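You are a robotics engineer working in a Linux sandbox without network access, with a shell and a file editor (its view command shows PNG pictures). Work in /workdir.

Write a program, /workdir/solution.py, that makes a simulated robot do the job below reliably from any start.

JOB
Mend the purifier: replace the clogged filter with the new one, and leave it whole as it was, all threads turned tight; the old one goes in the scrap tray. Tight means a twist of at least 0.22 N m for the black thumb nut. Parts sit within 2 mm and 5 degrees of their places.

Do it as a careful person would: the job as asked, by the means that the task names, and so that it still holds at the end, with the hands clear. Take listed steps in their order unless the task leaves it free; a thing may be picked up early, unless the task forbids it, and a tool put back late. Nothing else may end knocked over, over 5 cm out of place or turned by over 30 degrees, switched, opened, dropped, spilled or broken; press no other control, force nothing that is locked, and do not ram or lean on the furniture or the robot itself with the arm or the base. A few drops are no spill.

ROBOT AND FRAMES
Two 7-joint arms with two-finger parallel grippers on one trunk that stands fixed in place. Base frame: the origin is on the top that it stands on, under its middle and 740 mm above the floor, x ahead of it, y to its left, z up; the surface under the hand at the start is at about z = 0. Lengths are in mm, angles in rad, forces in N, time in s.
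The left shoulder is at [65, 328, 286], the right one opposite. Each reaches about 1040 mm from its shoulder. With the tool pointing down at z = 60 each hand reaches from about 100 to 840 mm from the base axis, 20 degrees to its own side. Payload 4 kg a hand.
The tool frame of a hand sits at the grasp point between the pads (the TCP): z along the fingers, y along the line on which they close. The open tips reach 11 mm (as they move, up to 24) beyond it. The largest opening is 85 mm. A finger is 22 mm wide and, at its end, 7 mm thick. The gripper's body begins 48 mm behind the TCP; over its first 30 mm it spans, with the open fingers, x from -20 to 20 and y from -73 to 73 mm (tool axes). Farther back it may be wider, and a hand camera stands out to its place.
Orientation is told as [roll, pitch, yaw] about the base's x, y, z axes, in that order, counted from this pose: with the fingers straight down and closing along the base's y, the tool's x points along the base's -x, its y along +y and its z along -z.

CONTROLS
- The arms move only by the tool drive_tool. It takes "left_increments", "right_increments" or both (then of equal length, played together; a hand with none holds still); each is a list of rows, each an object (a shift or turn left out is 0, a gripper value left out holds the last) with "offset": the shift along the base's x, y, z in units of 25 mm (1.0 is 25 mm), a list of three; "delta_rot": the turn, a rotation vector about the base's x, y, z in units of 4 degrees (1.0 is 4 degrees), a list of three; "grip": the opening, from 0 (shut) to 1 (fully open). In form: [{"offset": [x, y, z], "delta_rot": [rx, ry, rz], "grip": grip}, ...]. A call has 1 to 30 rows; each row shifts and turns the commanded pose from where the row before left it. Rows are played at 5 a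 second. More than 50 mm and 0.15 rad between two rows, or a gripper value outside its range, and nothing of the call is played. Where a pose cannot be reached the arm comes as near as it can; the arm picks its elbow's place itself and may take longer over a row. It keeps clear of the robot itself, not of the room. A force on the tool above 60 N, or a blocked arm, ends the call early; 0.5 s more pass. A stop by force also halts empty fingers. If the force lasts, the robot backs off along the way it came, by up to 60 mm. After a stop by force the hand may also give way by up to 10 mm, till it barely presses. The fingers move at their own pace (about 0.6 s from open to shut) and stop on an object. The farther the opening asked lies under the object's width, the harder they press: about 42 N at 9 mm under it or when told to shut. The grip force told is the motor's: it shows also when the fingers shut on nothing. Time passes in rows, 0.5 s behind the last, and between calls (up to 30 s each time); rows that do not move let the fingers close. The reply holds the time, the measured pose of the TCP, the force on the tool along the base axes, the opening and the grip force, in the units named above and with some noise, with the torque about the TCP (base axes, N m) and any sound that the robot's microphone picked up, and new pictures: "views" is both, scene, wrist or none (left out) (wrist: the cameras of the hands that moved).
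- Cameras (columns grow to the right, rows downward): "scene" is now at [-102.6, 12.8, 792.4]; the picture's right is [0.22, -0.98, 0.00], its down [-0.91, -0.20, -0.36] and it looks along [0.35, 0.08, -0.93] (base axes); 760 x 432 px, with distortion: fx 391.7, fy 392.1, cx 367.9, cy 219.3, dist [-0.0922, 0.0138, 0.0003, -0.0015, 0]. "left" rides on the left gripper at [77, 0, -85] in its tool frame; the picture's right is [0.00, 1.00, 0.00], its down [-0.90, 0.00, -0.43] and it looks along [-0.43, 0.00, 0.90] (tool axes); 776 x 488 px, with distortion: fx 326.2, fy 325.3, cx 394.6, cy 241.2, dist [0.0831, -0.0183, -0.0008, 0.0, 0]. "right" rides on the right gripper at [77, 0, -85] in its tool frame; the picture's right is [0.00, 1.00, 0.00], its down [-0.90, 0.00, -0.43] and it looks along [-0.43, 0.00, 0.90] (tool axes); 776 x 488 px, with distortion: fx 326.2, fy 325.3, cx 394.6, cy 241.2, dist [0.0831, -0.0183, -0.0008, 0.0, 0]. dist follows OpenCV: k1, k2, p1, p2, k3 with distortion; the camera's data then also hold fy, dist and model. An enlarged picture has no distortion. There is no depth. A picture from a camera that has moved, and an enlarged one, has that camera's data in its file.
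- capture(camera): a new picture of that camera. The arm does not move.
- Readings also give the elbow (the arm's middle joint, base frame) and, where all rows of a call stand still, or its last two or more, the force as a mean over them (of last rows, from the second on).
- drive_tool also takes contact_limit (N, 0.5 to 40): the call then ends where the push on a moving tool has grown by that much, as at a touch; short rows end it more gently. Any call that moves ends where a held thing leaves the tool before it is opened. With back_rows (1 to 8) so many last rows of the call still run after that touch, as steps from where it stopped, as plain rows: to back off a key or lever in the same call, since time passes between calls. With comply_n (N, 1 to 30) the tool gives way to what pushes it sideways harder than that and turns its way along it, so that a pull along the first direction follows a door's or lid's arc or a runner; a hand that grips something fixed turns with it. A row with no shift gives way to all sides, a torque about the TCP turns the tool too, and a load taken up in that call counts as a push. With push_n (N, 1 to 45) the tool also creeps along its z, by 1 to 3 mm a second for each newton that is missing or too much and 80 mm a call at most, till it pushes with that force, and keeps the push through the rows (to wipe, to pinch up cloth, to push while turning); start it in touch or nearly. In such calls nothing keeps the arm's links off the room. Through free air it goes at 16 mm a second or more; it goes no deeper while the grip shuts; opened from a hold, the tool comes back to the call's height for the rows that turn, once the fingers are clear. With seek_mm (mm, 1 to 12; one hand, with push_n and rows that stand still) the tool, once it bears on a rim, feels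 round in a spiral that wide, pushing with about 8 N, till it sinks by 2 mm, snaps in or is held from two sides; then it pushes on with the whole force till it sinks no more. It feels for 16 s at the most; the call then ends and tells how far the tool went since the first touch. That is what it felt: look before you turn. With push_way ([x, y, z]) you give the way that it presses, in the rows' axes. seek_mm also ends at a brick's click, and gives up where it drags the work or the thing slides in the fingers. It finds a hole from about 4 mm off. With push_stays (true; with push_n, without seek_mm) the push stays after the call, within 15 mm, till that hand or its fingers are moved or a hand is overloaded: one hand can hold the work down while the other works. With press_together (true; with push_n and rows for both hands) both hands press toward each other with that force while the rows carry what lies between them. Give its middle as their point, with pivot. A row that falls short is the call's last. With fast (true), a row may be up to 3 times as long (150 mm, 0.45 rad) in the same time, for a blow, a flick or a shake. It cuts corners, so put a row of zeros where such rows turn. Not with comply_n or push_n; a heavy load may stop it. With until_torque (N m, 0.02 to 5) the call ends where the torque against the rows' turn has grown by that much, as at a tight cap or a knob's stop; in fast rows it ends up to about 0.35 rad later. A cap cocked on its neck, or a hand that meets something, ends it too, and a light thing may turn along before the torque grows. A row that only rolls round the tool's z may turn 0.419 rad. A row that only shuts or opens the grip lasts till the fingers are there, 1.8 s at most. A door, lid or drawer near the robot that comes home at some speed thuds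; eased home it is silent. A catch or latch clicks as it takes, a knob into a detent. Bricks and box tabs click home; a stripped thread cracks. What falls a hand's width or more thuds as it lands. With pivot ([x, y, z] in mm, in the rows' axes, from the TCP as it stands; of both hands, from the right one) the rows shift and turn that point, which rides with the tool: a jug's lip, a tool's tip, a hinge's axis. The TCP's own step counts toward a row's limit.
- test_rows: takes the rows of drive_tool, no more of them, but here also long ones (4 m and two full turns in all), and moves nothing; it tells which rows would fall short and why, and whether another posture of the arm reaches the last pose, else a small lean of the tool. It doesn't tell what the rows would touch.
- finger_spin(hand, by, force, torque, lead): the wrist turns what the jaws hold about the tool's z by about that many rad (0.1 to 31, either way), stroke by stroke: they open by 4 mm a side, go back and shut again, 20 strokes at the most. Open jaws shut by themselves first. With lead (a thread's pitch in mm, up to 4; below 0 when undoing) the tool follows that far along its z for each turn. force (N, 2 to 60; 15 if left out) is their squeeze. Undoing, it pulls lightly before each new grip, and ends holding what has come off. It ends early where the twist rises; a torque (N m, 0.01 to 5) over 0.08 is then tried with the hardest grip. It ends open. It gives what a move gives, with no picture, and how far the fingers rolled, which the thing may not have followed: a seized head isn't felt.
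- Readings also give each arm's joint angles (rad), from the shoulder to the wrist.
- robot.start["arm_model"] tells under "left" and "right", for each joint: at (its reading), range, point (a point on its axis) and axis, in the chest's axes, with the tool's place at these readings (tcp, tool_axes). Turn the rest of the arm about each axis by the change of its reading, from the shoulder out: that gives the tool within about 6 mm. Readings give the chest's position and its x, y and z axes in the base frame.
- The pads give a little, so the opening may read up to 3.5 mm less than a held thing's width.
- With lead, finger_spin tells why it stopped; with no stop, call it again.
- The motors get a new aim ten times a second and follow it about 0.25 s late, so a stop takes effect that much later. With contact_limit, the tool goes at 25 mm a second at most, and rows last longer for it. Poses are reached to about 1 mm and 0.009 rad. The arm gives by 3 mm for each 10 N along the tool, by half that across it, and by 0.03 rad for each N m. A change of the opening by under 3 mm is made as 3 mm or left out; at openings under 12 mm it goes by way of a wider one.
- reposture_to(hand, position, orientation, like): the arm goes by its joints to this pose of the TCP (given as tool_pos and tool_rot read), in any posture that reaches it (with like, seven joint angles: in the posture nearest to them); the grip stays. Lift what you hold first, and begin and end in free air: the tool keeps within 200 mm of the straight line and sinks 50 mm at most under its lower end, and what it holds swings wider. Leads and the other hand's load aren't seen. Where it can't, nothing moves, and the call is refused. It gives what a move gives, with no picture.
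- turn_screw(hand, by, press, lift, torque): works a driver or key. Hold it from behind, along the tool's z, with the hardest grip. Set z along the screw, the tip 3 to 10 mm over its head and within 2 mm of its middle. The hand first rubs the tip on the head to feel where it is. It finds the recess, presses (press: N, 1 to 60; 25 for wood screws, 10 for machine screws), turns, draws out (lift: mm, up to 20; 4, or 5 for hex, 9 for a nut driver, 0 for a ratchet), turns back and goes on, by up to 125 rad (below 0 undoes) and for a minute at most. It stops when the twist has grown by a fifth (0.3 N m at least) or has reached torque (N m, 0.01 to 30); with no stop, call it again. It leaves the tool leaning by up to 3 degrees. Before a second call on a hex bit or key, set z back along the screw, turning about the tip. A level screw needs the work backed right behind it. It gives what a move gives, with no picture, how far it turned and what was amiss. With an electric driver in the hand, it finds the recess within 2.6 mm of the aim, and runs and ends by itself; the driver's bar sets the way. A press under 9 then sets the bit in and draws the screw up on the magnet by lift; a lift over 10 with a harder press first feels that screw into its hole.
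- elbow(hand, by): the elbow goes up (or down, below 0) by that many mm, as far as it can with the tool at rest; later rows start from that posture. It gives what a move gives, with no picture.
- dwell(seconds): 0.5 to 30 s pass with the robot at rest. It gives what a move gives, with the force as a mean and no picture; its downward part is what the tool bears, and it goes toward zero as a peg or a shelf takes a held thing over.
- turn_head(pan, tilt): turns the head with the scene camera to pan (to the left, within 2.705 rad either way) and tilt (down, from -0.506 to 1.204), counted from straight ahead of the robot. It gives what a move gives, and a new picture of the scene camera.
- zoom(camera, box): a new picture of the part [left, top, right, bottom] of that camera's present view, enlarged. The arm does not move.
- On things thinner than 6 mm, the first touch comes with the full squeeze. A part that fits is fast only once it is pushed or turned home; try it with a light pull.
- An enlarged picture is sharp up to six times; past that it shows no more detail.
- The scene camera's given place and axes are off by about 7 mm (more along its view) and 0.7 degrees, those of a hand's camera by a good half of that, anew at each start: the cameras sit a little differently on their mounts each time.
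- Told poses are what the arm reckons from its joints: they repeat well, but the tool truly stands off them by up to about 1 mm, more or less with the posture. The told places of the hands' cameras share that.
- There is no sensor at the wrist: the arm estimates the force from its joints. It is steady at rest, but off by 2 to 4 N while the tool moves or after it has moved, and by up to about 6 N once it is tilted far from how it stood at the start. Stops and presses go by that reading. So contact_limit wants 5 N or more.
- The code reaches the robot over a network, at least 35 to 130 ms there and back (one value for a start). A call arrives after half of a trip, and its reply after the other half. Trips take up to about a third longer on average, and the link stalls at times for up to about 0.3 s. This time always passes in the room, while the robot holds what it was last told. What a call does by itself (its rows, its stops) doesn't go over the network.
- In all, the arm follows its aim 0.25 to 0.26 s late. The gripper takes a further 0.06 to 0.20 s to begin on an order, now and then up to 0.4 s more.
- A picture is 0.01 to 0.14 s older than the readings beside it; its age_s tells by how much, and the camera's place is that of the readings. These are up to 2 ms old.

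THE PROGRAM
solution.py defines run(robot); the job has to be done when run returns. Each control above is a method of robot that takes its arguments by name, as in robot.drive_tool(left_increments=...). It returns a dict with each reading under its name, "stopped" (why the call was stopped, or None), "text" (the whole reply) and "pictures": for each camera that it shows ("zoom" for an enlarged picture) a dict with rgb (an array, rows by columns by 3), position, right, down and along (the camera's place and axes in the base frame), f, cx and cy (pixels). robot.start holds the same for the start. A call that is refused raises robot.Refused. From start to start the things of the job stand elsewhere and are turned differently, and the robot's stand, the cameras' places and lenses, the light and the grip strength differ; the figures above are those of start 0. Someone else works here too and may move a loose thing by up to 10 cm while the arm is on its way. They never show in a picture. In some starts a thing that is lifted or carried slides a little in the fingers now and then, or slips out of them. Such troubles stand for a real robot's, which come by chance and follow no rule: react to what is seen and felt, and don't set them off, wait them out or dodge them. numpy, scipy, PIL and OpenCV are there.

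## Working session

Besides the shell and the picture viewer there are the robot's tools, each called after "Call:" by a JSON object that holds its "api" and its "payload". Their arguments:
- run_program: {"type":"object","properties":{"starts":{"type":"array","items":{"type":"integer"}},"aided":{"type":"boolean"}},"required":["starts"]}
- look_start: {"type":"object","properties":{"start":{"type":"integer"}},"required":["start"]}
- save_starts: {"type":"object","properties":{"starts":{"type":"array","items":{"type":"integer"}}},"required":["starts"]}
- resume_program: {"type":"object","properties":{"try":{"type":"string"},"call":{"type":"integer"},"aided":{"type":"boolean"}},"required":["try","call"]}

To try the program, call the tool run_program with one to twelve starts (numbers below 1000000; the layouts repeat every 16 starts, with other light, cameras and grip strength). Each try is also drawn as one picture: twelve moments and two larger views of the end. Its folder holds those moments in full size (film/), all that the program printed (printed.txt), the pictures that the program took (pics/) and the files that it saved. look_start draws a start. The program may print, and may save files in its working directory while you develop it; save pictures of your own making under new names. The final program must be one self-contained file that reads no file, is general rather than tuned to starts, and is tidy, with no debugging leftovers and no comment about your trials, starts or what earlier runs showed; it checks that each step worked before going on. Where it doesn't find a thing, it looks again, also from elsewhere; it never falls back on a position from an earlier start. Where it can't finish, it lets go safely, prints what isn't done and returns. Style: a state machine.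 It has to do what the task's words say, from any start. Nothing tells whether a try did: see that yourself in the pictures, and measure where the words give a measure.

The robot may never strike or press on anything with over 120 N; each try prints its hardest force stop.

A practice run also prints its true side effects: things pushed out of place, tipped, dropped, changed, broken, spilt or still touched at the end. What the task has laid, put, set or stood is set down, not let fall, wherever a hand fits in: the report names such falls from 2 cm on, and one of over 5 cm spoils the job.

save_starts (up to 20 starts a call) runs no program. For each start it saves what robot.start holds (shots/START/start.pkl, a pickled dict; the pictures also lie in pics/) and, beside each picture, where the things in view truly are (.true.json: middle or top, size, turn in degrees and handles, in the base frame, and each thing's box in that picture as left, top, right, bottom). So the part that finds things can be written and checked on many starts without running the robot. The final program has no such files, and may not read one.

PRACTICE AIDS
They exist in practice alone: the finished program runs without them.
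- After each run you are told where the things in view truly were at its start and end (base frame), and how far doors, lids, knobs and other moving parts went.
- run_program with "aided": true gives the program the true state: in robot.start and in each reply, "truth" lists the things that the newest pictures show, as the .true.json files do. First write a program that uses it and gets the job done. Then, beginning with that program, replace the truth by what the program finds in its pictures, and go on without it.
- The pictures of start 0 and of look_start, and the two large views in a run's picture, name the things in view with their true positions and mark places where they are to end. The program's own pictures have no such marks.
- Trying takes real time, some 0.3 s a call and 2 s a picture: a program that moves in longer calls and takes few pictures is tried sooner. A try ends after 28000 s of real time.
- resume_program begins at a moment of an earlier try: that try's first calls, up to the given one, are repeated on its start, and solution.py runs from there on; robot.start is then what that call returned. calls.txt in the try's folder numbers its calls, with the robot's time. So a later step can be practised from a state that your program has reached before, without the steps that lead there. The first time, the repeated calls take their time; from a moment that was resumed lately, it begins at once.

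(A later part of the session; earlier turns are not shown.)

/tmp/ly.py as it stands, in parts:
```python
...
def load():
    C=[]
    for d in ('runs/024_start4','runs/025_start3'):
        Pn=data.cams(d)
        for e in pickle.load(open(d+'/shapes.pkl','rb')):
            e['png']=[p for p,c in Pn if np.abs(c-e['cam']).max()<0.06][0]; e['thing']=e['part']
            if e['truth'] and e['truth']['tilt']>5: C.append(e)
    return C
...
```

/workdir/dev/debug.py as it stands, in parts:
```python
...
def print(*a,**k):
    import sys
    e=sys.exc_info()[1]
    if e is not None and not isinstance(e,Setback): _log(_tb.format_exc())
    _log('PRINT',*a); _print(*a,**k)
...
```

Call:
{"api": "run_program", "payload": {"starts": [234,237,238,239,225,227,228,232], "aided": true}}

```text
start 234: the program ran to its end; ended at 1264 s after 628 calls; force stops 0; side effects: none; picture: runs/048_start234/film.png
truly, at the start (base frame, mm): blue purifier housing middle [178.0, -104.0, 51.0], turned 69.0 degrees; new filter middle [183.0, -265.0, 20.0], turned 94.0 degrees; steel filter guard middle [178.0, -104.0, 62.0], turned 69.0 degrees; black thumb nut middle [178.0, -104.0, 99.0], turned 69.0 degrees; clogged filter middle [178.0, -104.0, 54.0], turned 69.0 degrees; scrap top [11.0, -148.0, 4.0], turned 83.0 degrees; red push button middle [102.0, -565.0, 18.0], turned 90.0 degrees
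truly, at the end (base frame, mm): blue purifier housing middle [181.0, -105.0, 51.0], turned 70.0 degrees; new filter middle [180.0, -104.0, 54.0], turned -120.0 degrees; steel filter guard middle [180.0, -105.0, 62.0], turned -93.0 degrees; black thumb nut middle [181.0, -105.0, 99.0], turned -103.0 degrees; clogged filter middle [10.0, -149.0, 24.0], turned 132.0 degrees; scrap top [11.0, -148.0, 4.0], turned 83.0 degrees; scrap tray middle [11.0, -148.0, 18.0], turned 83.0 degrees; leaflet middle [-190.0, -142.0, 133.0], turned 96.0 degrees
Setback while trying to take the guard off: the filter guard has slipped out of the fingers
Setback while trying to put the clogged filter in the scrap tray: the clogged filter has slipped out of the fingers
Setback while trying to put the new filter on: the new filter has moved
Setback while trying to put the new filter on: the new filter has slipped out of the fingers
Setback while trying to put the guard back: the filter guard has slipped out of the fingers
Setback while trying to put the thumb nut back: the thumb nut has slipped out of the fingers
Setback while trying to put the thumb nut back: the thumb nut is not in sight
Setback while trying to find what is missing: the left hand did not arrive (stopped in row 4 (left hand): the arm was blocked (upper arm on something outside); the commanded pose is now the measured one)
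Setback while trying to put the thumb nut back: the thumb nut has slipped out of the fingers
Setback while trying to put the thumb nut back: the thumb nut has slipped out of the fingers
The thumb nut took a twist of about 0.50 N m.
The purifier is mended.

start 237: the program ran to its end; ended at 502 s after 200 calls; force stops 0; side effects: ft clogged was dropped, not set down; picture: runs/048_start237/film.png
truly, at the start (base frame, mm): blue purifier housing middle [159.0, -130.0, 51.0], turned 100.0 degrees; new filter middle [6.0, -201.0, 20.0], turned -140.0 degrees; steel filter guard middle [159.0, -130.0, 62.0], turned 100.0 degrees; black thumb nut middle [159.0, -130.0, 99.0], turned 100.0 degrees; clogged filter middle [159.0, -130.0, 54.0], turned 100.0 degrees; scrap top [93.0, 137.0, 4.0], turned 87.0 degrees
truly, at the end (base frame, mm): blue purifier housing middle [159.0, -131.0, 51.0], turned 100.0 degrees; new filter middle [6.0, -201.0, 20.0], turned -140.0 degrees; steel filter guard middle [218.0, 56.0, 28.0], turned 81.0 degrees; black thumb nut middle [211.0, -253.0, 9.0], turned 107.0 degrees; clogged filter middle [161.0, -27.0, 28.0], turned 87.0 degrees; scrap top [93.0, 138.0, 4.0], turned 87.0 degrees
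Setback while trying to take the guard off: the filter guard has slipped out of the fingers
Setback while trying to put the clogged filter in the scrap tray: the clogged filter has slipped out of the fingers
Setback while trying to put the clogged filter in the scrap tray: no way for the left hand to [158.0, -26.0, 28.0]
Setback while trying to put the clogged filter in the scrap tray: no way for the right hand to [158.0, -26.0, 28.0]
Setback while trying to put the clogged filter in the scrap tray: no way for the left hand to [158.0, -26.0, 28.0]
Setback while trying to put the clogged filter in the scrap tray: no way for the right hand to [158.0, -26.0, 28.0]
Setback while trying to put the clogged filter in the scrap tray: no way for the left hand to [158.0, -26.0, 28.0]
Setback while trying to put the clogged filter in the scrap tray: no way for the right hand to [158.0, -26.0, 28.0]
Not done: put the clogged filter in the scrap tray; put the new filter on; put the guard back; put the thumb nut back; run the thumb nut down its thread; turn the thumb nut tight

start 238: the program ran to its end; ended at 943 s after 424 calls; force stops 0; side effects: ft clogged was dropped, not set down; picture: runs/048_start238/film.png
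truly, at the start (base frame, mm): blue purifier housing middle [77.0, -160.0, 51.0], turned 90.0 degrees; new filter middle [160.0, -322.0, 20.0], turned -120.0 degrees; steel filter guard middle [77.0, -160.0, 62.0], turned 90.0 degrees; black thumb nut middle [77.0, -160.0, 99.0], turned 90.0 degrees; scrap top [166.0, 52.0, 4.0], turned 122.0 degrees
truly, at the end (base frame, mm): blue purifier housing middle [78.0, -160.0, 51.0], turned 89.0 degrees; new filter middle [78.0, -160.0, 54.0], turned -122.0 degrees; steel filter guard middle [78.0, -160.0, 62.0], turned -68.0 degrees; black thumb nut middle [78.0, -160.0, 99.0], turned -13.0 degrees; clogged filter middle [165.0, 53.0, 24.0], turned 88.0 degrees; scrap top [166.0, 52.0, 4.0], turned 122.0 degrees; scrap tray middle [166.0, 52.0, 18.0], turned 122.0 degrees; leaflet middle [-210.0, -56.0, 133.0], turned 88.0 degrees; yellow push button middle [22.0, -495.0, 18.0], turned 90.0 degrees
Setback while trying to put the clogged filter in the scrap tray: the clogged filter has slipped out of the fingers
Setback while trying to put the guard back: the filter guard has slipped out of the fingers
Setback while trying to put the thumb nut back: the thumb nut has slipped out of the fingers
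The thumb nut took a twist of about 0.47 N m.
The purifier is mended.

start 239: the program ran to its end; ended at 1674 s after 628 calls; force stops 0; side effects: none; picture: runs/048_start239/film.png
truly, at the start (base frame, mm): blue purifier housing middle [72.0, 187.0, 51.0], turned -111.0 degrees; new filter middle [228.0, 146.0, 20.0], turned -20.0 degrees; steel filter guard middle [72.0, 187.0, 62.0], turned -111.0 degrees; black thumb nut middle [72.0, 187.0, 99.0], turned -111.0 degrees; scrap top [137.0, -24.0, 4.0], turned 82.0 degrees; leaflet middle [467.0, 720.0, 133.0], turned -90.0 degrees; leaflet middle [461.0, 107.0, 133.0], turned -110.0 degrees; small white push button middle [303.0, 480.0, 18.0], turned -90.0 degrees; blue push button middle [228.0, 515.0, 18.0], turned -90.0 degrees; yellow push button middle [228.0, 445.0, 18.0], turned -90.0 degrees; scrap tray middle [137.0, -24.0, 18.0], turned 82.0 degrees; wooden controller case middle [178.0, 720.0, 29.0], turned -90.0 degrees
truly, at the end (base frame, mm): blue purifier housing middle [74.0, 190.0, 51.0], turned -112.0 degrees; new filter middle [75.0, 189.0, 54.0], turned -20.0 degrees; steel filter guard middle [75.0, 189.0, 62.0], turned 171.0 degrees; black thumb nut middle [74.0, 190.0, 99.0], turned 7.0 degrees; clogged filter middle [134.0, -22.0, 24.0], turned -101.0 degrees; scrap top [137.0, -24.0, 4.0], turned 82.0 degrees; scrap tray middle [137.0, -24.0, 18.0], turned 82.0 degrees; red push button middle [68.0, 445.0, 18.0], turned -90.0 degrees; blue push button middle [148.0, 445.0, 18.0], turned -90.0 degrees; yellow push button middle [228.0, 445.0, 18.0], turned -90.0 degrees; yellow push button middle [68.0, 515.0, 18.0], turned -90.0 degrees; red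 push button middle [148.0, 515.0, 18.0], turned -90.0 degrees; leaflet middle [461.0, 107.0, 133.0], turned -110.0 degrees; blue push button middle [228.0, 515.0, 18.0], turned -90.0 degrees; small white push button middle [303.0, 480.0, 18.0], turned -90.0 degrees
Setback while trying to undo the thumb nut: the thumb nut has slipped out of the fingers
Setback while trying to take the guard off: the filter guard has slipped out of the fingers
Setback while trying to put the clogged filter in the scrap tray: the clogged filter has slipped out of the fingers
Setback while trying to put the guard back: the filter guard has slipped out of the fingers
Setback while trying to find what is missing: the right hand has not found the filter guard
Setback while trying to move a stray part out of the way: the filter guard is not in sight
Setback while trying to put the thumb nut back: the thumb nut has slipped out of the fingers
Setback while trying to run the thumb nut down its thread: no way for the left hand to [75.0, 189.0, 107.0]
The thumb nut took a twist of about 0.54 N m.
The purifier is mended.

start 225: the program ran to its end; ended at 859 s after 413 calls; force stops 0; side effects: none; picture: runs/048_start225/film.png
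truly, at the start (base frame, mm): blue purifier housing middle [182.0, 70.0, 51.0], turned -107.0 degrees; new filter middle [86.0, 211.0, 20.0], turned -39.0 degrees; steel filter guard middle [182.0, 70.0, 62.0], turned -107.0 degrees; black thumb nut middle [182.0, 70.0, 99.0], turned -107.0 degrees; clogged filter middle [182.0, 70.0, 54.0], turned -107.0 degrees; scrap top [151.0, -155.0, 4.0], turned -107.0 degrees; leaflet middle [453.0, 84.0, 133.0], turned -74.0 degrees; scrap tray middle [151.0, -155.0, 18.0], turned -107.0 degrees; small white push button middle [303.0, 530.0, 18.0], turned -90.0 degrees; yellow push button middle [228.0, 495.0, 18.0], turned -90.0 degrees; leaflet middle [467.0, 770.0, 133.0], turned -90.0 degrees
truly, at the end (base frame, mm): blue purifier housing middle [183.0, 70.0, 51.0], turned -107.0 degrees; new filter middle [184.0, 70.0, 54.0], turned -39.0 degrees; steel filter guard middle [183.0, 71.0, 62.0], turned -23.0 degrees; black thumb nut middle [308.0, 171.0, 9.0], turned 133.0 degrees; clogged filter middle [151.0, -155.0, 24.0], turned -167.0 degrees; scrap top [151.0, -155.0, 4.0], turned -107.0 degrees; leaflet middle [455.0, 85.0, 133.0], turned -73.0 degrees; scrap tray middle [151.0, -155.0, 18.0], turned -107.0 degrees
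Setback while trying to undo the thumb nut: the thumb nut has slipped out of the fingers
Setback while trying to put the guard back: the filter guard has slipped out of the fingers
Setback while trying to put the thumb nut back: no way for the right hand to [309.0, 172.0, 14.0]
Setback while trying to put the thumb nut back: no way for the left hand to [309.0, 172.0, 14.0]
Setback while trying to put the thumb nut back: no way for the right hand to [309.0, 172.0, 14.0]
Setback while trying to put the thumb nut back: no way for the left hand to [309.0, 172.0, 14.0]
Setback while trying to put the thumb nut back: no way for the right hand to [309.0, 172.0, 14.0]
Setback while trying to put the thumb nut back: no way for the left hand to [309.0, 172.0, 14.0]
Setback while trying to put the thumb nut back: no way for the right hand to [309.0, 172.0, 14.0]
Not done: put the thumb nut back; run the thumb nut down its thread; turn the thumb nut tight

start 227: the program ran to its end; ended at 937 s after 392 calls; force stops 0; side effects: none; picture: runs/048_start227/film.png
truly, at the start (base frame, mm): blue purifier housing middle [160.0, 16.0, 51.0], turned -97.0 degrees; new filter middle [59.0, 190.0, 20.0], turned 125.0 degrees; steel filter guard middle [160.0, 16.0, 62.0], turned -97.0 degrees; black thumb nut middle [160.0, 16.0, 99.0], turned -97.0 degrees; scrap top [203.0, -193.0, 4.0], turned -84.0 degrees; leaflet middle [413.0, 155.0, 133.0], turned -103.0 degrees; scrap tray middle [203.0, -193.0, 18.0], turned -84.0 degrees; small white push button middle [303.0, 480.0, 18.0], turned -90.0 degrees
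truly, at the end (base frame, mm): blue purifier housing middle [161.0, 18.0, 51.0], turned -98.0 degrees; steel filter guard middle [161.0, 18.0, 62.0], turned -171.0 degrees; black thumb nut middle [161.0, 18.0, 99.0], turned -174.0 degrees; clogged filter middle [203.0, -193.0, 24.0], turned -97.0 degrees; scrap top [203.0, -193.0, 4.0], turned -84.0 degrees; scrap tray middle [203.0, -193.0, 18.0], turned -84.0 degrees; leaflet middle [413.0, 155.0, 133.0], turned -103.0 degrees
Setback while trying to undo the thumb nut: the thumb nut has slipped out of the fingers
Setback while trying to take the guard off: the filter guard has slipped out of the fingers
Setback while trying to put the guard back: the filter guard has slipped out of the fingers
Setback while trying to put the thumb nut back: the thumb nut has slipped out of the fingers
The thumb nut took a twist of about 0.47 N m.
The purifier is mended.

start 228: the program ran to its end; ended at 990 s after 510 calls; force stops 0; side effects: none; picture: runs/048_start228/film.png
truly, at the start (base frame, mm): blue purifier housing middle [226.0, 103.0, 51.0], turned -87.0 degrees; new filter middle [87.0, 199.0, 20.0], turned -90.0 degrees; steel filter guard middle [226.0, 103.0, 62.0], turned -87.0 degrees; black thumb nut middle [226.0, 103.0, 99.0], turned -87.0 degrees; clogged filter middle [226.0, 103.0, 54.0], turned -87.0 degrees; scrap top [181.0, -81.0, 4.0], turned -88.0 degrees; leaflet middle [460.0, 107.0, 133.0], turned -87.0 degrees; small white push button middle [303.0, 480.0, 18.0], turned -90.0 degrees; yellow push button middle [228.0, 445.0, 18.0], turned -90.0 degrees; leaflet middle [467.0, 720.0, 133.0], turned -90.0 degrees; scrap tray middle [181.0, -81.0, 18.0],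 turned -88.0 degrees
truly, at the end (base frame, mm): blue purifier housing middle [227.0, 103.0, 51.0], turned -87.0 degrees; new filter middle [227.0, 103.0, 54.0], turned -90.0 degrees; steel filter guard middle [228.0, 103.0, 62.0], turned -130.0 degrees; black thumb nut middle [114.0, 161.0, 18.0], turned 120.0 degrees; clogged filter middle [181.0, -80.0, 24.0], turned -69.0 degrees; scrap top [181.0, -81.0, 4.0], turned -88.0 degrees; leaflet middle [460.0, 107.0, 133.0], turned -87.0 degrees; scrap tray middle [181.0, -81.0, 18.0], turned -88.0 degrees
Setback while trying to undo the thumb nut: the thumb nut has slipped out of the fingers
Setback while trying to put the clogged filter in the scrap tray: the clogged filter has slipped out of the fingers
Setback while trying to put the guard back: the filter guard has slipped out of the fingers
Setback while trying to put the thumb nut back: the thumb nut has slipped out of the fingers
Setback while trying to put the thumb nut back: the thumb nut is not in sight
Setback while trying to put the thumb nut back: the thumb nut is not in sight
Setback while trying to put the thumb nut back: the thumb nut is not in sight
Setback while trying to put the thumb nut back: no way for the right hand to [109.0, 158.0, 18.0]
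Setback while trying to put the thumb nut back: no way for the left hand to [109.0, 158.0, 18.0]
Setback while trying to put the thumb nut back: no way for the right hand to [109.0, 158.0, 18.0]
Not done: put the thumb nut back; run the thumb nut down its thread; turn the thumb nut tight

start 232: the program ran to its end; ended at 877 s after 342 calls; force stops 0; side effects: none; picture: runs/048_start232/film.png
truly, at the start (base frame, mm): blue purifier housing middle [149.0, 144.0, 51.0], turned -88.0 degrees; new filter middle [271.0, 244.0, 20.0], turned 75.0 degrees; steel filter guard middle [149.0, 144.0, 62.0], turned -88.0 degrees; black thumb nut middle [149.0, 144.0, 99.0], turned -88.0 degrees; scrap top [134.0, -131.0, 4.0], turned -86.0 degrees; leaflet middle [396.0, -51.0, 133.0], turned -82.0 degrees; small white push button middle [303.0, 480.0, 18.0], turned -90.0 degrees; leaflet middle [466.0, 720.0, 133.0], turned -90.0 degrees; blue push button middle [228.0, 515.0, 18.0], turned -90.0 degrees; yellow push button middle [228.0, 445.0, 18.0], turned -90.0 degrees; scrap tray middle [134.0, -131.0, 18.0], turned -86.0 degrees; wooden controller case middle [178.0, 720.0, 29.0], turned -90.0 degrees; yellow push button middle [68.0, 515.0, 18.0], turned -90.0 degrees
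truly, at the end (base frame, mm): blue purifier housing middle [150.0, 144.0, 51.0], turned -88.0 degrees; new filter middle [150.0, 144.0, 54.0], turned 90.0 degrees; steel filter guard middle [151.0, 144.0, 62.0], turned -86.0 degrees; black thumb nut middle [150.0, 144.0, 99.0], turned 142.0 degrees; clogged filter middle [134.0, -131.0, 24.0], turned -87.0 degrees; scrap top [134.0, -131.0, 4.0], turned -86.0 degrees; leaflet middle [396.0, -51.0, 133.0], turned -82.0 degrees; scrap tray middle [134.0, -131.0, 18.0], turned -86.0 degrees; yellow push button middle [228.0, 445.0, 18.0], turned -90.0 degrees; small white push button middle [303.0, 480.0, 18.0], turned -90.0 degrees; blue push button middle [228.0, 515.0, 18.0], turned -90.0 degrees
Setback while trying to take the guard off: the filter guard has slipped out of the fingers
Setback while trying to put the clogged filter in the scrap tray: the clogged filter has slipped out of the fingers
Setback while trying to put the new filter on: the new filter has slipped out of the fingers
The thumb nut took a twist of about 0.56 N m.
The purifier is mended.
```

```bash
cd /workdir; d=runs/048_start234; n=$(grep -n "arm was blocked" $d/log.txt | head -1 | cut -d: -f1); sed -n "$((n-26)),$((n+14))p" $d/log.txt | grep -v "test ok" | cut -c1-210; python - <<'E'
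import pickle,numpy as np,glob
for f in sorted(glob.glob('/workdir/runs/04[1-8]*/joints.pkl')):
    k=int(f.split('start')[1].split('/')[0])%16
    Q=pickle.load(open(f,'rb')); s=1 if k in(10,13,14) else -1
    m=max(Q,key=lambda q:s*q[4][1])
    if s*m[4][1]>350: print(f[14:-11],k,m[0],m[1],m[2],np.round(m[4]))
E
```

```text
366 t734 drive_ l 4r [196.4 64.8 165.2] [0.01 -0.3 2.44] F [1.9 -1.7 -2.3] Mz 0.05 gap 34.7 q7 -0.1 E [118 183 676]   
367 t735 drive_ l 4r [159.2 90.1 165.7] [0 0.12 2.69] F [2 -3 -3.7] Mz 0.03 gap 34.7 q7 -0.9 E [66 310 706]   
368 t737 drive_ l 4r [154.3 94.6 165.3] [0 0.55 2.95] F [0.1 -2.3 -3.9] Mz 0.21 gap 34.7 q7 -2.3 E [40 277 703]   
369 t739 drive_ l 4r [150.6 98.7 166] [0 0.86 -3.14] F [0 -1.8 -3.6] Mz 0.2 gap 34.7 q7 -2.8 E [-56 193 666]   
370 capt H[178 -104]z0y69 F[178 -104]z34y-121TILT180 G[177 -104]z34y-93 N[169 98]z135y91TILT90 O[10 -149]z4y132 T[11 -148]z0y83
   LOAD thumb nut  err [-0.1 0.7 0.8] 90
371 t740 drive_ l 3r [151.1 99 83.9] [0 0.86 -3.14] F [0.8 -2.5 -2.8] Mz 0.39 gap 34.7 q7 -3.0 E [-148 130 592]   
372 t741 drive_ l 2r [150.7 99.2 56.4] [0.01 0.86 -3.14] F [0.1 -1.9 -3.4] Mz 0.4 gap 34.7 q7 -3.0 E [-189 122 553]   
373 t744 drive_ l 13r contact_limit=7.0 [151.1 98.9 26.2] [0.01 0.86 -3.14] F [-0.1 -2.7 -2.1] Mz 0.32 gap 34.7 q7 -2.7 E [-251 135 492]  STOP stopped in row 12 (left hand): the force on the tool changed by as 
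   RES lower 0.2
374 t746 drive_ l 1r [151.1 98.7 26.2] [-0.01 0.86 -3.14] F [0.8 -3.4 -2.4] Mz 0.45 gap 52.0 q7 -2.7 E [-246 131 495]   
375 t747 drive_ l 4r [150.7 100 118.3] [-0.01 0.86 -3.14] F [0.8 -2.7 -3.5] Mz 0.05 gap 52.0 q7 -2.6 E [-173 190 608]   
376 t748 drive_ l 3r [151.1 98.9 164.8] [-0.01 0.86 3.14] F [0.7 -2.7 -3.8] Mz 0.23 gap 52.0 q7 -2.5 E [-126 228 649]   
377 t750 elbow l by=400 [150.8 98.8 164.8] [-0.01 0.86 -3.14] F [1.2 -3 -3.6] Mz 0.41 gap 52.0 q7 -2.7 E [-58 191 665]   
378 capt H[178 -104]z0y69 F[178 -104]z34y-121TILT180 G[177 -104]z34y-93 N[169 97]z-3y90TILT90 O[10 -149]z4y132 T[11 -148]z0y83
   FIND thumb nut r16 none err None 0.1s
   FIND thumb nut r130 none err None 0.3s
PRINT Setback while trying to put the thumb nut back: the thumb nut is not in sight
===== recover ['new filter', 'filter guard']
===== search ['new filter', 'filter guard']
379 capt H[178 -104]z0y69 F[178 -104]z34y-121TILT180 G[177 -104]z34y-93 N[169 97]z-3y90TILT90 O[10 -149]z4y132 T[11 -148]z0y83
   FIND thumb nut r120 none err None 5.4s
381 t758 drive_ l 4r [184.8 126.5 188.1] [0 0.37 -3.14] F [1.3 -2.7 -3] Mz 0.2 gap 84.7 q7 -1.9 E [70 342 706]   
382 t759 drive_ l 4r [214.5 150.1 208] [0 -0 2.89] F [-0.1 -1.9 -0.8] Mz -0.08 gap 84.7 q7 -0.8 E [100 378 702]   
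383 t760 elbow l by=400 [214.3 150.2 207.8] [0.01 -0 2.89] F [-0.5 -1.7 -0.9] Mz -0.06 gap 84.7 q7 -0.8 E [101 379 702]   
384 t761 drive_ l 4r [229.1 164.1 215.4] [-0.03 -0 2.64] F [0 -2.3 -3.4] Mz -0.08 gap 84.7 q7 -0.6 E [112 393 699]  STOP stopped in row 4 (left hand): the arm was blocked (upper arm on something outside); the c
PRINT Setback while trying to find what is missing: the left hand did not arrive (stopped in row 4 (left hand): the arm was blocked (upper arm on something outside); the commanded pose is now the measured one)
===== recover ['new filter', 'filter guard']
385 t763 elbow l by=400 [229.2 164.1 215.4] [-0.03 0 2.64] F [-0.1 -2.5 -3.2] Mz -0.13 gap 84.7 q7 -0.5 E [83 372 704]   
===== search ['new filter', 'filter guard']
386 capt H[178 -104]z0y69 F[178 -104]z34y-121TILT180 G[177 -104]z34y-93 N[169 97]z-3y90TILT90 O[10 -149]z4y132 T[11 -148]z0y83
   FIND thumb nut r120 [168.8 97.2 17.7] yaw 358 tilt 90 sup 0.67 n7 err [-0.2 0.2 -0.3] 4.6s
388 t769 drive_ l 6r [196.3 128 195.8] [0.01 0 -2.93] F [0.6 -0.6 -2.1] Mz 0.03 gap 84.7 q7 -1.2 E [70 337 707]   
389 t771 drive_ l 6r [168.8 96.9 179.5] [0 0 -2.33] F [1.2 -2.7 -2.5] Mz 0.02 gap 84.7 q7 -1.9 E [58 297 705]   
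390 capt H[178 -104]z0y69 F[178 -104]z34y-121TILT180 G[177 -104]z34y-93 N[169 97]z-3y90TILT90 O[10 -149]z4y132 T[11 -148]z0y83
392 t773 drive_ l 8r [168.6 96.9 179.6] [0.01 -0 2.98] F [2.1 -1.7 -3.7] Mz 0.17 gap 84.7 q7 -0.9 E [62 300 706]   
393 t775 drive_ l 7r [168.5 96.4 179.4] [0 -0 2.12] F [2.7 -0.9 -1.6] Mz 0.14 gap 84.7 q7 -0.0 E [64 298 705]   
394 t777 drive_ l 7r [168.6 96.9 180] [0 -0 1.27] F [0.9 -1.6 -1.8] Mz 0.08 gap 84.7 q7 0.8 E [66 300 706]   
043_start179 3 295 drive_tool right [  38. -364.  705.]
043_start184 8 1033 drive_tool right [  56. -361.  706.]
043_start191 15 398 drive_tool right [  47. -359.  706.]
048_start234 10 384 drive_tool left [112. 393. 699.]
048_start239 15 319 drive_tool right [  31. -402.  699.]
```

```bash
cd /workdir; d=runs/048_start228; n=$(grep -n "thumb nut has slipped" $d/log.txt | tail -1 | cut -d: -f1); sed -n "$((n-3)),\$p" $d/log.txt | grep -vE "test ok|  test|elbow|repost" | sed -E 's/ F \[[^]]*\] Mz [-0-9.]+//; s/H\[.*(N\[[^ ]* [^ ]*).*/\1/' | cut -c1-150 | grep -vE "drive_ . [0-9]+r \[[-0-9. ]+ (1[6-9][0-9]|[23][0-9][0-9])[.0-9]*\]" | head -110
```

```text
240 t560 drive_ r 1r [185.4 219.7 30.1] [-0 0 -1.58] gap 35.6 q7 0.2 E [144 -12 548]   
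DROP thumb nut row 1 of 7 from [185 220 30 -2 0]
PRINT Setback while trying to put the thumb nut back: the thumb nut has slipped out of the fingers
===== recover ['new filter', 'filter guard']
===== search ['new filter', 'filter guard']
242 capt N[185 230]z0y8TILT180
   FIND thumb nut r120 [185.6 230.3 9] yaw -0 tilt 180 sup 0.88 n1 err [0.6 0.3 0] 4.6s
246 capt N[185 230]z0y8TILT180
253 capt N[185 230]z0y8TILT180
   MAKEOUT thumb nut [186 230 0] [185.1 230 9] yaw -1 tilt 180 sup 0.00 truth ([185.0, 230.0, 9.0], 180) 7.5s
===== fit_nut ['new filter', 'filter guard']
257 capt N[185 230]z0y8TILT180
   FIND thumb nut r16 [185.6 230.3 9] yaw 179 tilt 180 sup 0.89 n1 err [0.6 0.3 0] 0.2s
   RES observe 0.56
258 t595 drive_ r 7r [186.9 231.1 51.4] [-0 -0 -1.58] gap 56.4 q7 0.3 E [114 -8 551]   
259 t596 drive_ r 1r [185.7 231 52.8] [-0 0 -1.58] gap 56.4 q7 0.3 E [113 -8 552]   
260 t597 drive_ r 1r [185.8 230.6 51.8] [-0 0 -1.58] gap 56.4 q7 0.3 E [113 -8 552]   
261 capt N[185 230]z0y8TILT180
   FIND thumb nut r16 [186.3 230.5 9] yaw 359 tilt 180 sup 0.94 n1 err [1.3 0.5 0] 0.2s
   RES observe 0.71
262 t598 drive_ r 1r [185.8 230.7 51.9] [-0 0 -1.58] gap 56.4 q7 0.3 E [113 -8 552]   
263 t599 drive_ r 1r [186.8 230.6 51.8] [-0 0 -1.58] gap 56.4 q7 0.3 E [114 -8 552]   
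264 t600 drive_ r 1r [186.7 230.5 51.7] [-0 0 -1.58] gap 56.4 q7 0.3 E [114 -8 552]   
265 t602 drive_ r 9r contact_limit=10.0 [186 230.3 30.6] [-0 0 -1.58] gap 56.4 q7 0.3 E [111 1 541]   
266 t603 drive_ r 1r [186 230.2 30.5] [-0 0 -1.58] gap 35.6 q7 0.3 E [111 1 541]   
271 capt N[100 184]z135y-51TILT180
   LOAD thumb nut  err [0.1 0.4 -0.4] 180
272 t612 drive_ r 5r [100 184 60.4] [0 0 -2.62] gap 35.6 q7 -0.7 E [20 -34 582]   
273 t615 drive_ r 12r contact_limit=7.0 [100.2 183.9 30.6] [0 0 -2.61] gap 35.6 q7 -0.7 E [23 -20 567]  STOP stopped in row 12 (right hand): the force
   RES lower 0.07
274 t616 drive_ r 1r [100.2 183.9 30.5] [0 0 -2.61] gap 51.1 q7 -0.7 E [23 -19 567]   
276 capt N[100 184]z0y-51TILT180
   FIND thumb nut r16 [100.2 184 9] yaw 30 tilt 180 sup 0.78 n1 err [0.2 -0 0] 0.6s
   RES observe 0.26
282 capt N[100 184]z0y-51TILT180
   FIND thumb nut r16 [99.3 183.3 9] yaw 210 tilt 180 sup 0.79 n1 err [-0.7 -0.7 0] 0.7s
   RES observe 1.09
283 t626 drive_ r 4r [108.2 185.7 87.2] [0 -0.72 -2.88] gap 56.4 q7 -0.7 E [200 5 498]   
284 t628 drive_ r 3r [107.1 185.5 48.4] [0 -0.72 -2.88] gap 56.4 q7 -0.6 E [205 16 476]   
285 capt N[100 184]z0y-51TILT180
   FIND thumb nut r16 [100 182.8 9] yaw 390 tilt 180 sup 0.82 n2 err [-0 -1.2 0] 0.5s
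   RES observe 0.81
286 t629 drive_ r 1r [107.4 185.5 48.9] [0 -0.72 -2.88] gap 56.4 q7 -0.6 E [205 16 477]   
287 t630 drive_ r 1r [108.8 184.4 48.9] [0 -0.72 -2.88] gap 56.4 q7 -0.6 E [206 15 477]   
288 t630 drive_ r 1r [107.4 184.5 48.6] [0 -0.72 -2.88] gap 56.4 q7 -0.6 E [205 15 478]   
289 t631 drive_ r 1r [107.6 185.2 49.6] [0 -0.72 -2.88] gap 56.4 q7 -0.6 E [205 15 478]   
290 t634 drive_ r 9r contact_limit=10.0 [107.7 185 27.1] [0 -0.72 -2.88] gap 56.4 q7 -0.6 E [209 21 464]   
291 t635 drive_ r 1r [107.9 185.1 28] [0 -0.72 -2.88] gap 35.6 q7 -0.6 E [209 20 465]   
292 t637 drive_ r 4r [107.9 184.4 119.5] [0 -0.72 -2.88] gap 35.6 q7 -0.7 E [196 -5 517]   
308 capt N[101 185]z135y120TILT90
   LOAD thumb nut  err [-0.1 -0.1 -0.4] 90
309 t662 drive_ r 3r [117.1 194.1 83.7] [-0 0.84 0.52] gap 35.6 q7 2.4 E [249 26 407]   
310 t663 drive_ r 2r [117.5 194.1 56.4] [-0 0.84 0.52] gap 35.6 q7 2.4 E [251 30 390]   
311 t666 drive_ r 13r contact_limit=7.0 [117 193.9 24.8] [-0 0.85 0.52] gap 35.2 q7 2.4 E [253 35 367]  STOP stopped in row 13 (right hand): the force
   RES lower -1.12
312 t668 drive_ r 1r [117 194 24.8] [-0 0.85 0.52] gap 51.1 q7 2.4 E [253 35 367]   
313 t669 drive_ r 4r [118.2 194 119.7] [-0 0.84 0.52] gap 51.1 q7 2.4 E [250 20 423]   
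315 capt N[101 184]z-6y120TILT90
   FIND thumb nut r16 none err None 0.2s
   FIND thumb nut r130 none err None 1.2s
PRINT Setback while trying to put the thumb nut back: the thumb nut is not in sight
===== recover ['new filter', 'filter guard']
===== search ['new filter', 'filter guard']
316 capt N[101 184]z-6y120TILT90
   FIND thumb nut r120 none err None 8.0s
327 t696 drive_ r 1r [304.3 -330.2 656.5] [0 0.79 -3.14] gap 19.6 q7 0.0 E [-142 -336 655]   
328 turn N[101 184]z-6y120TILT90
   NEWS ['[101 188]', '[161 -84]', '[165 132]', '[169 68]', '[193 -88]', '[213 100]', '[233 -24]', '[269 116]']
334 capt N[101 184]z-6y120TILT90
342 capt N[101 184]z-6y120TILT90
   MAKEOUT thumb nut [101 188 0] [99 182 17.7] yaw 31 tilt 90 sup 0.00 truth ([101.0, 184.0, 18.0], 90) 6.3s
===== fit_nut ['new filter', 'filter guard']
351 capt N[101 184]z-6y120TILT90
   FIND thumb nut r16 [97.2 180.9 17.7] yaw 29 tilt 90 sup 0.69 n1 err [-3.8 -3.1 -0.3] 0.3s
   RES observe 2.15
352 t736 drive_ r 3r [112.5 189.1 105.6] [-0 -0.72 -2.62] gap 56.4 q7 -0.6 E [192 23 472]   
353 t737 drive_ r 3r [112.4 188 65.7] [-0 -0.72 -2.64] gap 56.4 q7 -0.6 E [197 31 453]   
354 t738 drive_ r 1r [112.6 189.3 67.1] [-0 -0.72 -2.64] gap 56.4 q7 -0.6 E [196 31 454]   
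355 t739 drive_ r 1r [112.4 189.3 65.8] [-0 -0.72 -2.64] gap 56.4 q7 -0.6 E [196 31 453]   
356 capt N[101 184]z-6y120TILT90
   FIND thumb nut r16 [98.2 180.8 17.7] yaw 29 tilt 90 sup 0.84 n1 err [-2.8 -3.2 -0.3] 0.2s
   RES observe 1.01
357 t740 drive_ r 1r [113.5 189.5 65.9] [-0 -0.72 -2.63] gap 56.4 q7 -0.6 E [196 32 451]   
358 t741 drive_ r 1r [113.4 189.2 66.7] [-0 -0.72 -2.63] gap 56.4 q7 -0.6 E [196 32 452]   
359 t744 drive_ r 13r contact_limit=10.0 [113.2 188.8 27] [-0 -0.72 -2.63] gap 56.4 q7 -0.6 E [200 40 428]   
360 t746 drive_ r 1r [113.2 188.7 27] [-0 -0.72 -2.63] gap 35.6 q7 -0.6 E [200 40 428]   
361 t748 drive_ r 4r [112.4 188.4 118.6] [0 -0.72 -2.63] gap 35.6 q7 -0.6 E [190 20 479]   
374 capt N[101 184]z143y-69TILT179
   LOAD thumb nut  err [0.1 0 -3.9] 179
375 t766 drive_ r 3r [109.8 184.2 83.4] [-0 0.85 -0.01] gap 35.6 q7 2.4 E [251 -26 505]   
376 t767 drive_ r 2r [110.2 184.2 55.9] [-0 0.85 -0.01] gap 35.6 q7 2.4 E [258 -18 487]   
377 t770 drive_ r 12r contact_limit=7.0 [110.3 184.5 23.5] [0 0.85 -0] gap 35.6 q7 2.5 E [264 -8 465]  STOP stopped in row 12 (right hand): the force 
   RES lower -2.47
378 t771 drive_ r 1r [110.3 184.5 23.4] [0 0.85 -0] gap 51.1 q7 2.5 E [264 -8 465]   
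379 t772 drive_ r 4r [110.3 183.5 118.2] [0 0.85 -0] gap 51.1 q7 2.4 E [246 -38 526]   
381 capt N[101 186]z0y-69TILT180
   FIND thumb nut r16 [100.3 186.3 9] yaw -0 tilt 0 sup 0.76 n1 err [-0.7 0.3 0] 0.2s
   RES observe 1.93
387 capt N[101 186]z0y-69TILT180
   FIND thumb nut r16 none err None 0.2s
   FIND thumb nut r130 none err None 0.9s
390 capt N[101 186]z0y-69TILT180
   FIND thumb nut r16 none err None 0.2s
   FIND thumb nut r130 none err None 0.7s
PRINT Setback while trying to put the thumb nut back: the thumb nut is not in sight
===== recover ['new filter', 'filter guard']
===== search ['new filter', 'filter guard']
391 capt N[101 186]z0y-69TILT180
   FIND thumb nut r120 [100.9 185.8 9] yaw -0 tilt 180 sup 0.91 n2 err [-0.1 -0.2 0] 3.7s
399 capt N[101 186]z0y-69TILT180
```

```bash
cd /workdir; d=runs/048_start238; n=$(grep -n "clogged filter has slipped" $d/log.txt | tail -1 | cut -d: -f1); sed -n "$((n-3)),$((n+75))p" $d/log.txt | grep -vE "test ok|  test|elbow|repost" | sed -E 's/ F \[[^]]*\] Mz [-0-9.]+//; s/H\[.*(O\[[^ ]* [^ ]*).*/\1/' | cut -c1-150 | head -60
```

```text
   RES observe 4.13
DROP clogged filter row 0 of 5 from [163 49 165 3 0]
113 t352 drive_ l 5r [165.6 52.5 86.5] [-0 -0 -3.07] gap 81.5 q7 -1.2 E [114 183 676]   
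PRINT Setback while trying to put the clogged filter in the scrap tray: the clogged filter has slipped out of the fingers
===== recover []
114 t353 drive_ l 1r [165.7 52.5 86.7] [0 -0 -3.07] gap 85.2 q7 -1.2 E [114 185 677]   
116 t355 drive_ l 5r [165.4 52 165.3] [0 -0 -3.07] gap 85.2 q7 -1.2 E [88 259 700]   
===== search []
117 capt O[164 51]z4y88
   FIND clogged filter r120 [163.3 51.7 24] yaw -0 tilt 0 sup 0.83 n1 err [-0.7 0.7 0] 5.4s
119 t360 drive_ l 4r [163.1 51.5 180.2] [-0 0 -2.81] gap 85.2 q7 -1.5 E [82 269 702]   
120 capt O[164 51]z4y88
122 t362 drive_ l 8r [163 51.4 180.6] [0 0 2.48] gap 85.2 q7 -0.6 E [90 273 702]   
123 t364 drive_ l 7r [162.9 51.3 180.4] [-0 0 1.6] gap 85.2 q7 0.3 E [94 274 701]   
124 t366 drive_ l 7r [163 51.4 180.5] [0 0 0.86] gap 85.2 q7 1.0 E [101 276 701]   
125 capt O[164 51]z4y88
   MAKEOUT clogged filter [163 52 0] [163 51.6 24] yaw -0 tilt 0 sup 0.00 truth ([164.0, 51.0, 24.0], 0) 2.9s
===== scrap_old_filter []
128 t371 drive_ l 4r [162.4 51 165.5] [0 0 1.12] gap 78.4 q7 0.8 E [105 264 699]   
129 capt O[164 51]z4y88
   FIND clogged filter r16 [163.2 51.5 24] yaw -0 tilt 0 sup 0.84 n1 err [-0.8 0.5 0] 0.2s
   RES observe 0.23
130 t373 drive_ l 6r [162.7 51 75.6] [0 0 1.12] gap 78.4 q7 0.7 E [140 180 671]   
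131 t374 drive_ l 1r [162.7 51 75.5] [0 0 1.12] gap 78.4 q7 0.7 E [140 180 671]   
132 t375 drive_ l 1r [162.7 51 75.6] [0 0 1.12] gap 78.4 q7 0.7 E [140 180 671]   
133 t376 drive_ l 1r [164.2 51.6 74.9] [0 0 1.12] gap 78.4 q7 0.7 E [140 180 671]   
134 capt O[164 51]z4y88
   FIND clogged filter r16 [162.7 51.3 24] yaw -0 tilt 0 sup 0.89 n1 err [-1.3 0.3 0] 0.3s
   RES observe 0.49
135 t377 drive_ l 1r [164 52 74.5] [0 0 1.12] gap 78.4 q7 0.7 E [141 180 671]   
136 t378 drive_ l 1r [162.7 51.1 75.2] [0 0 1.12] gap 78.4 q7 0.7 E [140 180 671]   
137 t381 drive_ l 13r contact_limit=10.0 [162.4 51.5 36] [0 0 1.12] gap 78.4 q7 0.7 E [153 137 648]   
138 t382 drive_ l 1r [162.4 51.4 36.2] [0 0 1.12] gap 56.1 q7 0.7 E [153 138 648]   
139 t384 drive_ l 7r [162.6 51.4 166.4] [0 0 1.12] gap 56.1 q7 0.8 E [105 265 699]   
141 t385 drive_ l 1r [164.9 52.6 165.5] [0 0 1.12] gap 56.1 q7 0.8 E [105 265 699]   
142 capt O[165 53]z133y89
   LOAD clogged filter  err [-0.1 -0.3 0.3] 0
   FIND scrap tray r16 [165.1 52.4 0] yaw 122 tilt 0 sup 1.00 n1 err [-0.9 0.4 0] 0.4s
   RES observe 0.25
143 t388 drive_ l 5r [164.8 52.3 86.6] [0 0 1.12] gap 56.1 q7 0.7 E [137 193 676]   
144 t392 drive_ l 17r contact_limit=7.0 [164.5 52.5 36.4] [0 0 1.12] gap 56.1 q7 0.7 E [155 138 648]  STOP stopped in row 16 (left hand): the force on
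   RES lower 0.2
145 t393 drive_ l 1r [164.4 52.5 36.4] [0 0 1.12] gap 72.8 q7 0.7 E [155 138 648]   
146 t395 drive_ l 7r [164.4 52.9 165.3] [0 0 1.12] gap 72.8 q7 0.8 E [105 266 699]   
147 capt O[165 53]z4y88
   FIND scrap tray r16 [165.3 52.3 0] yaw 122 tilt 0 sup 1.00 n1 err [-0.7 0.3 0] 0.5s
   RES observe 0.21
   FIND clogged filter r16 [163.7 52.9 24] yaw 64 tilt 0 sup 0.84 n1 err [-1.3 -0.1 0] 0.2s
   RES observe 0.85
===== fit_new_filter []
156 t399 drive_ l 8r [163.2 -6.3 164.4] [-0 -0.07 2.09] gap 78.7 q7 -0.2 E [107 199 683]   
157 t401 drive_ l 7r [161.7 -57.1 164.2] [-0 -0.13 2.92] gap 78.7 q7 -0.9 E [106 160 668]   
158 t403 drive_ l 7r [160.8 -155.9 165.4] [-0 -0.22 -2.8] gap 78.7 q7 -1.3 E [110 103 637]   
159 t405 drive_ l 7r [160.3 -317.4 164.5] [-0 -0.35 -2.81] gap 78.7 q7 -1.4 E [151 1 532]   
160 capt H[79 -161]z0y91 F[160 -322]z0y-120 G[206 -230]z0y75 N[204 -122]z0y60 T[166 52]z0y122
   FIND new filter r16 [158 -321.4 20] yaw -0 tilt 0 sup 0.88 n1 err [-2 0.6 -0] 0.3s
   RES observe 3.62
161 t408 drive_ l 6r [161.1 -321.1 70.4] [-0 -0.35 -2.81] gap 78.7 q7 -1.4 E [159 -22 495]   
162 t408 drive_ l 1r [161.2 -321.1 70.7] [-0 -0.35 -2.81] gap 78.7 q7 -1.4 E [159 -21 495]   
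163 t409 drive_ l 1r [161.2 -320 69.7] [-0 -0.35 -2.81] gap 78.7 q7 -1.4 E [159 -21 495]   
```

```bash
cd /workdir; d=runs/048_start228; awk '/^399 /{f=1} f' $d/log.txt | grep -E "=====|MAKEOUT|PRINT|FIND|LOAD|contact_limit" | sed -E 's/ F \[[^]]*\] Mz [-0-9.]+//' | cut -c1-140 | head -48; python - <<'E'
import pickle
last=None
for e in pickle.load(open('/workdir/runs/048_start225/finds.pkl','rb')):
    t=e['all'].get('leaflet')
    if t and t['centre'][1]<400 and t['centre']!=last: print(e['n'],t['centre'],t['yaw']); last=t['centre']
E
grep -nE "DROP|MAKEOUT" runs/048_start225/log.txt | cut -c1-150; grep -E "^(1[89][0-9]|2[0-4][0-9]) capt" runs/048_start225/log.txt | cut -c1-110 | head -20
```

```text
   MAKEOUT thumb nut [101 186 0] [100.8 185.9 9] yaw 1 tilt 180 sup 0.00 truth ([101.0, 186.0, 9.0], 180) 6.3s
===== fit_nut ['new filter', 'filter guard']
   FIND thumb nut r16 [100.8 185 9] yaw 181 tilt 180 sup 0.74 n1 err [-0.2 -1 0] 0.3s
   FIND thumb nut r16 [101.3 185.1 9] yaw 361 tilt 180 sup 0.79 n2 err [0.3 -0.9 0] 0.3s
420 t830 drive_ r 9r contact_limit=10.0 [107.1 190.3 27] [0 -0.72 -2.37] gap 56.4 q7 -0.5 E [180 59 393]   
   LOAD thumb nut  err [-0.2 0 -0.9] 90
439 t862 drive_ r 12r contact_limit=7.0 [117.2 192.4 25.3] [0.01 0.85 0.52] gap 35.6 q7 2.4 E [258 32 369]  STOP stopped in row 12 (right ha
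   FIND thumb nut r16 none err None 0.3s
   FIND thumb nut r130 none err None 1.6s
PRINT Setback while trying to put the thumb nut back: the thumb nut is not in sight
===== recover ['new filter', 'filter guard']
===== search ['new filter', 'filter guard']
   FIND thumb nut r120 none err None 8.9s
   MAKEOUT thumb nut [93 208 0] [114 161.3 17.7] yaw 211 tilt 90 sup 0.00 truth ([114.0, 161.0, 18.0], 90) 12.1s
===== fit_nut ['new filter', 'filter guard']
PRINT Setback while trying to put the thumb nut back: no way for the right hand to [109.0, 158.0, 18.0]
===== recover ['new filter', 'filter guard']
===== survey ['new filter', 'filter guard']
   FIND purifier housing r130 [225.7 103.4 0] yaw 3 tilt 0 sup 0.91 n1 err [-1.3 0.4 0] 0.6s
   FIND purifier housing r130 [226 103.5 0] yaw 3 tilt 0 sup 0.98 n1 err [-1 0.5 0] 1.1s
   FIND purifier housing r130 [227.3 104.2 0] yaw 3 tilt 0 sup 1.00 n1 err [0.3 1.2 0] 0.5s
   FIND purifier housing r130 [228.4 102.6 0] yaw 3 tilt 0 sup 0.94 n1 err [1.4 -0.4 0] 0.7s
   FIND purifier housing r130 [228.5 102.9 0] yaw 3 tilt 0 sup 1.00 n1 err [1.5 -0.1 0] 0.8s
===== fit_nut ['new filter', 'filter guard']
PRINT Setback while trying to put the thumb nut back: no way for the left hand to [109.0, 158.0, 18.0]
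===== recover ['new filter', 'filter guard']
===== fit_nut ['new filter', 'filter guard']
PRINT Setback while trying to put the thumb nut back: no way for the right hand to [109.0, 158.0, 18.0]
===== give_up ['new filter', 'filter guard']
PRINT Not done: put the thumb nut back; run the thumb nut down its thread; turn the thumb nut tight
15 [453.0, 84.0, 133.0] -74.0
225 [455.0, 85.0, 133.0] -73.0
87:DROP thumb nut row 6 of 8 from [254 -21 165 1 -0]
115:   MAKEOUT thumb nut [221 78 0] none truth ([308.0, 171.0, 9.0], 0) 3.7s
126:   MAKEOUT thumb nut [145 18 0] none truth ([308.0, 171.0, 9.0], 0) 9.1s
138:   MAKEOUT thumb nut [149 98 0] none truth ([308.0, 171.0, 9.0], 0) 9.5s
154:   MAKEOUT thumb nut [313 174 0] [308.8 171.9 9] yaw 0 tilt 0 sup 0.00 truth ([308.0, 171.0, 9.0], 0) 4.5s
286:DROP filter guard row 2 of 7 from [281 -54 165 -0 0]
304:   MAKEOUT filter guard [183 71 0] none truth ([376.0, -207.0, 28.0], 0) 16.9s
326:   MAKEOUT filter guard [213 78 0] none truth ([376.0, -207.0, 28.0], 0) 20.1s
342:   MAKEOUT filter guard [85 210 0] none truth ([376.0, -207.0, 28.0], 0) 2.2s
363:   MAKEOUT filter guard [373 62 0] none truth ([376.0, -207.0, 28.0], 0) 12.9s
381:   MAKEOUT filter guard [413 -78 0] none truth ([376.0, -207.0, 28.0], 0) 9.1s
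394:   MAKEOUT filter guard [349 -202 0] [377.1 -206.4 28] yaw -13 tilt -0 sup 0.00 truth ([376.0, -207.0, 28.0], 0) 6.6s
180 capt H[183 70]z0y-107 F[86 211]z0y-39 G[281 -55]z0y-107 N[308 171]z0y133 O[151 -155]z4y-167 T[151 -155]z0y
186 capt H[183 70]z0y-107 F[86 211]z0y-39 G[281 -55]z0y-107 N[308 171]z0y133 O[151 -155]z4y-167 T[151 -155]z0y
190 capt H[183 70]z0y-107 F[86 211]z0y-39 G[281 -55]z0y-107 N[308 171]z0y133 O[151 -155]z4y-167 T[151 -155]z0y
200 capt H[183 70]z0y-107 F[182 69]z133y-39 G[281 -55]z0y-107 N[308 171]z0y133 O[151 -155]z4y-167 T[151 -155]z
205 capt H[183 70]z0y-107 F[184 70]z34y-39 G[281 -55]z0y-107 N[308 171]z0y133 O[151 -155]z4y-167 T[151 -155]z0
212 capt H[183 70]z0y-107 F[184 70]z34y-39 G[281 -55]z0y-107 N[308 171]z0y133 O[151 -155]z4y-167 T[151 -155]z0
215 capt H[183 70]z0y-107 F[184 70]z34y-39 G[281 -55]z0y-107 N[308 171]z0y133 O[151 -155]z4y-167 T[151 -155]z0
225 capt H[183 70]z0y-107 F[184 70]z34y-39 G[376 -207]z0y-31 N[308 171]z0y133 O[151 -155]z4y-167 T[151 -155]z0
230 capt H[183 70]z0y-107 F[184 70]z34y-39 G[376 -207]z0y-31 N[308 171]z0y133 O[151 -155]z4y-167 T[151 -155]z0
235 capt H[183 70]z0y-107 F[184 70]z34y-39 G[376 -207]z0y-31 N[308 171]z0y133 O[151 -155]z4y-167 T[151 -155]z0
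249 capt H[183 70]z0y-107 F[184 70]z34y-39 G[376 -207]z0y-31 N[308 171]z0y133 O[151 -155]z4y-167 T[151 -155]z0
```

```bash
cd /workdir; python - <<'E'
import cv2,numpy as np,glob
def pick(d,pat,k): 
    f=sorted(glob.glob(f'runs/{d}/pics/*_{pat}.png'))[k]; im=cv2.resize(cv2.imread(f),(776,488)); cv2.putText(im,f[5:],(4,18),0,0.6,(0,255,0),2); return im
ims=[pick('048_start225','scene',-1),pick('048_start237','left',-1)]
import pickle,json
for d,name in (('048_start225','thumb'),('048_start237','clogged')):
    e=[e for e in pickle.load(open(f'runs/{d}/finds.pkl','rb')) if e['reach']==-1 and e['thing'].startswith(name)][-1]
    f=[p for p in sorted(glob.glob(f'runs/{d}/pics/*.json')) if np.abs(np.array(json.load(open(p))['position'])-e['cam']).max()<0.06][0][:-5]+'.png'
    im=cv2.imread(f); cv2.putText(im,f[5:],(4,18),0,0.6,(0,255,0),2); ims.append(im)
cv2.imwrite('/tmp/m.png',np.hstack(ims[2:]))
E
```

```text
(no output)
```

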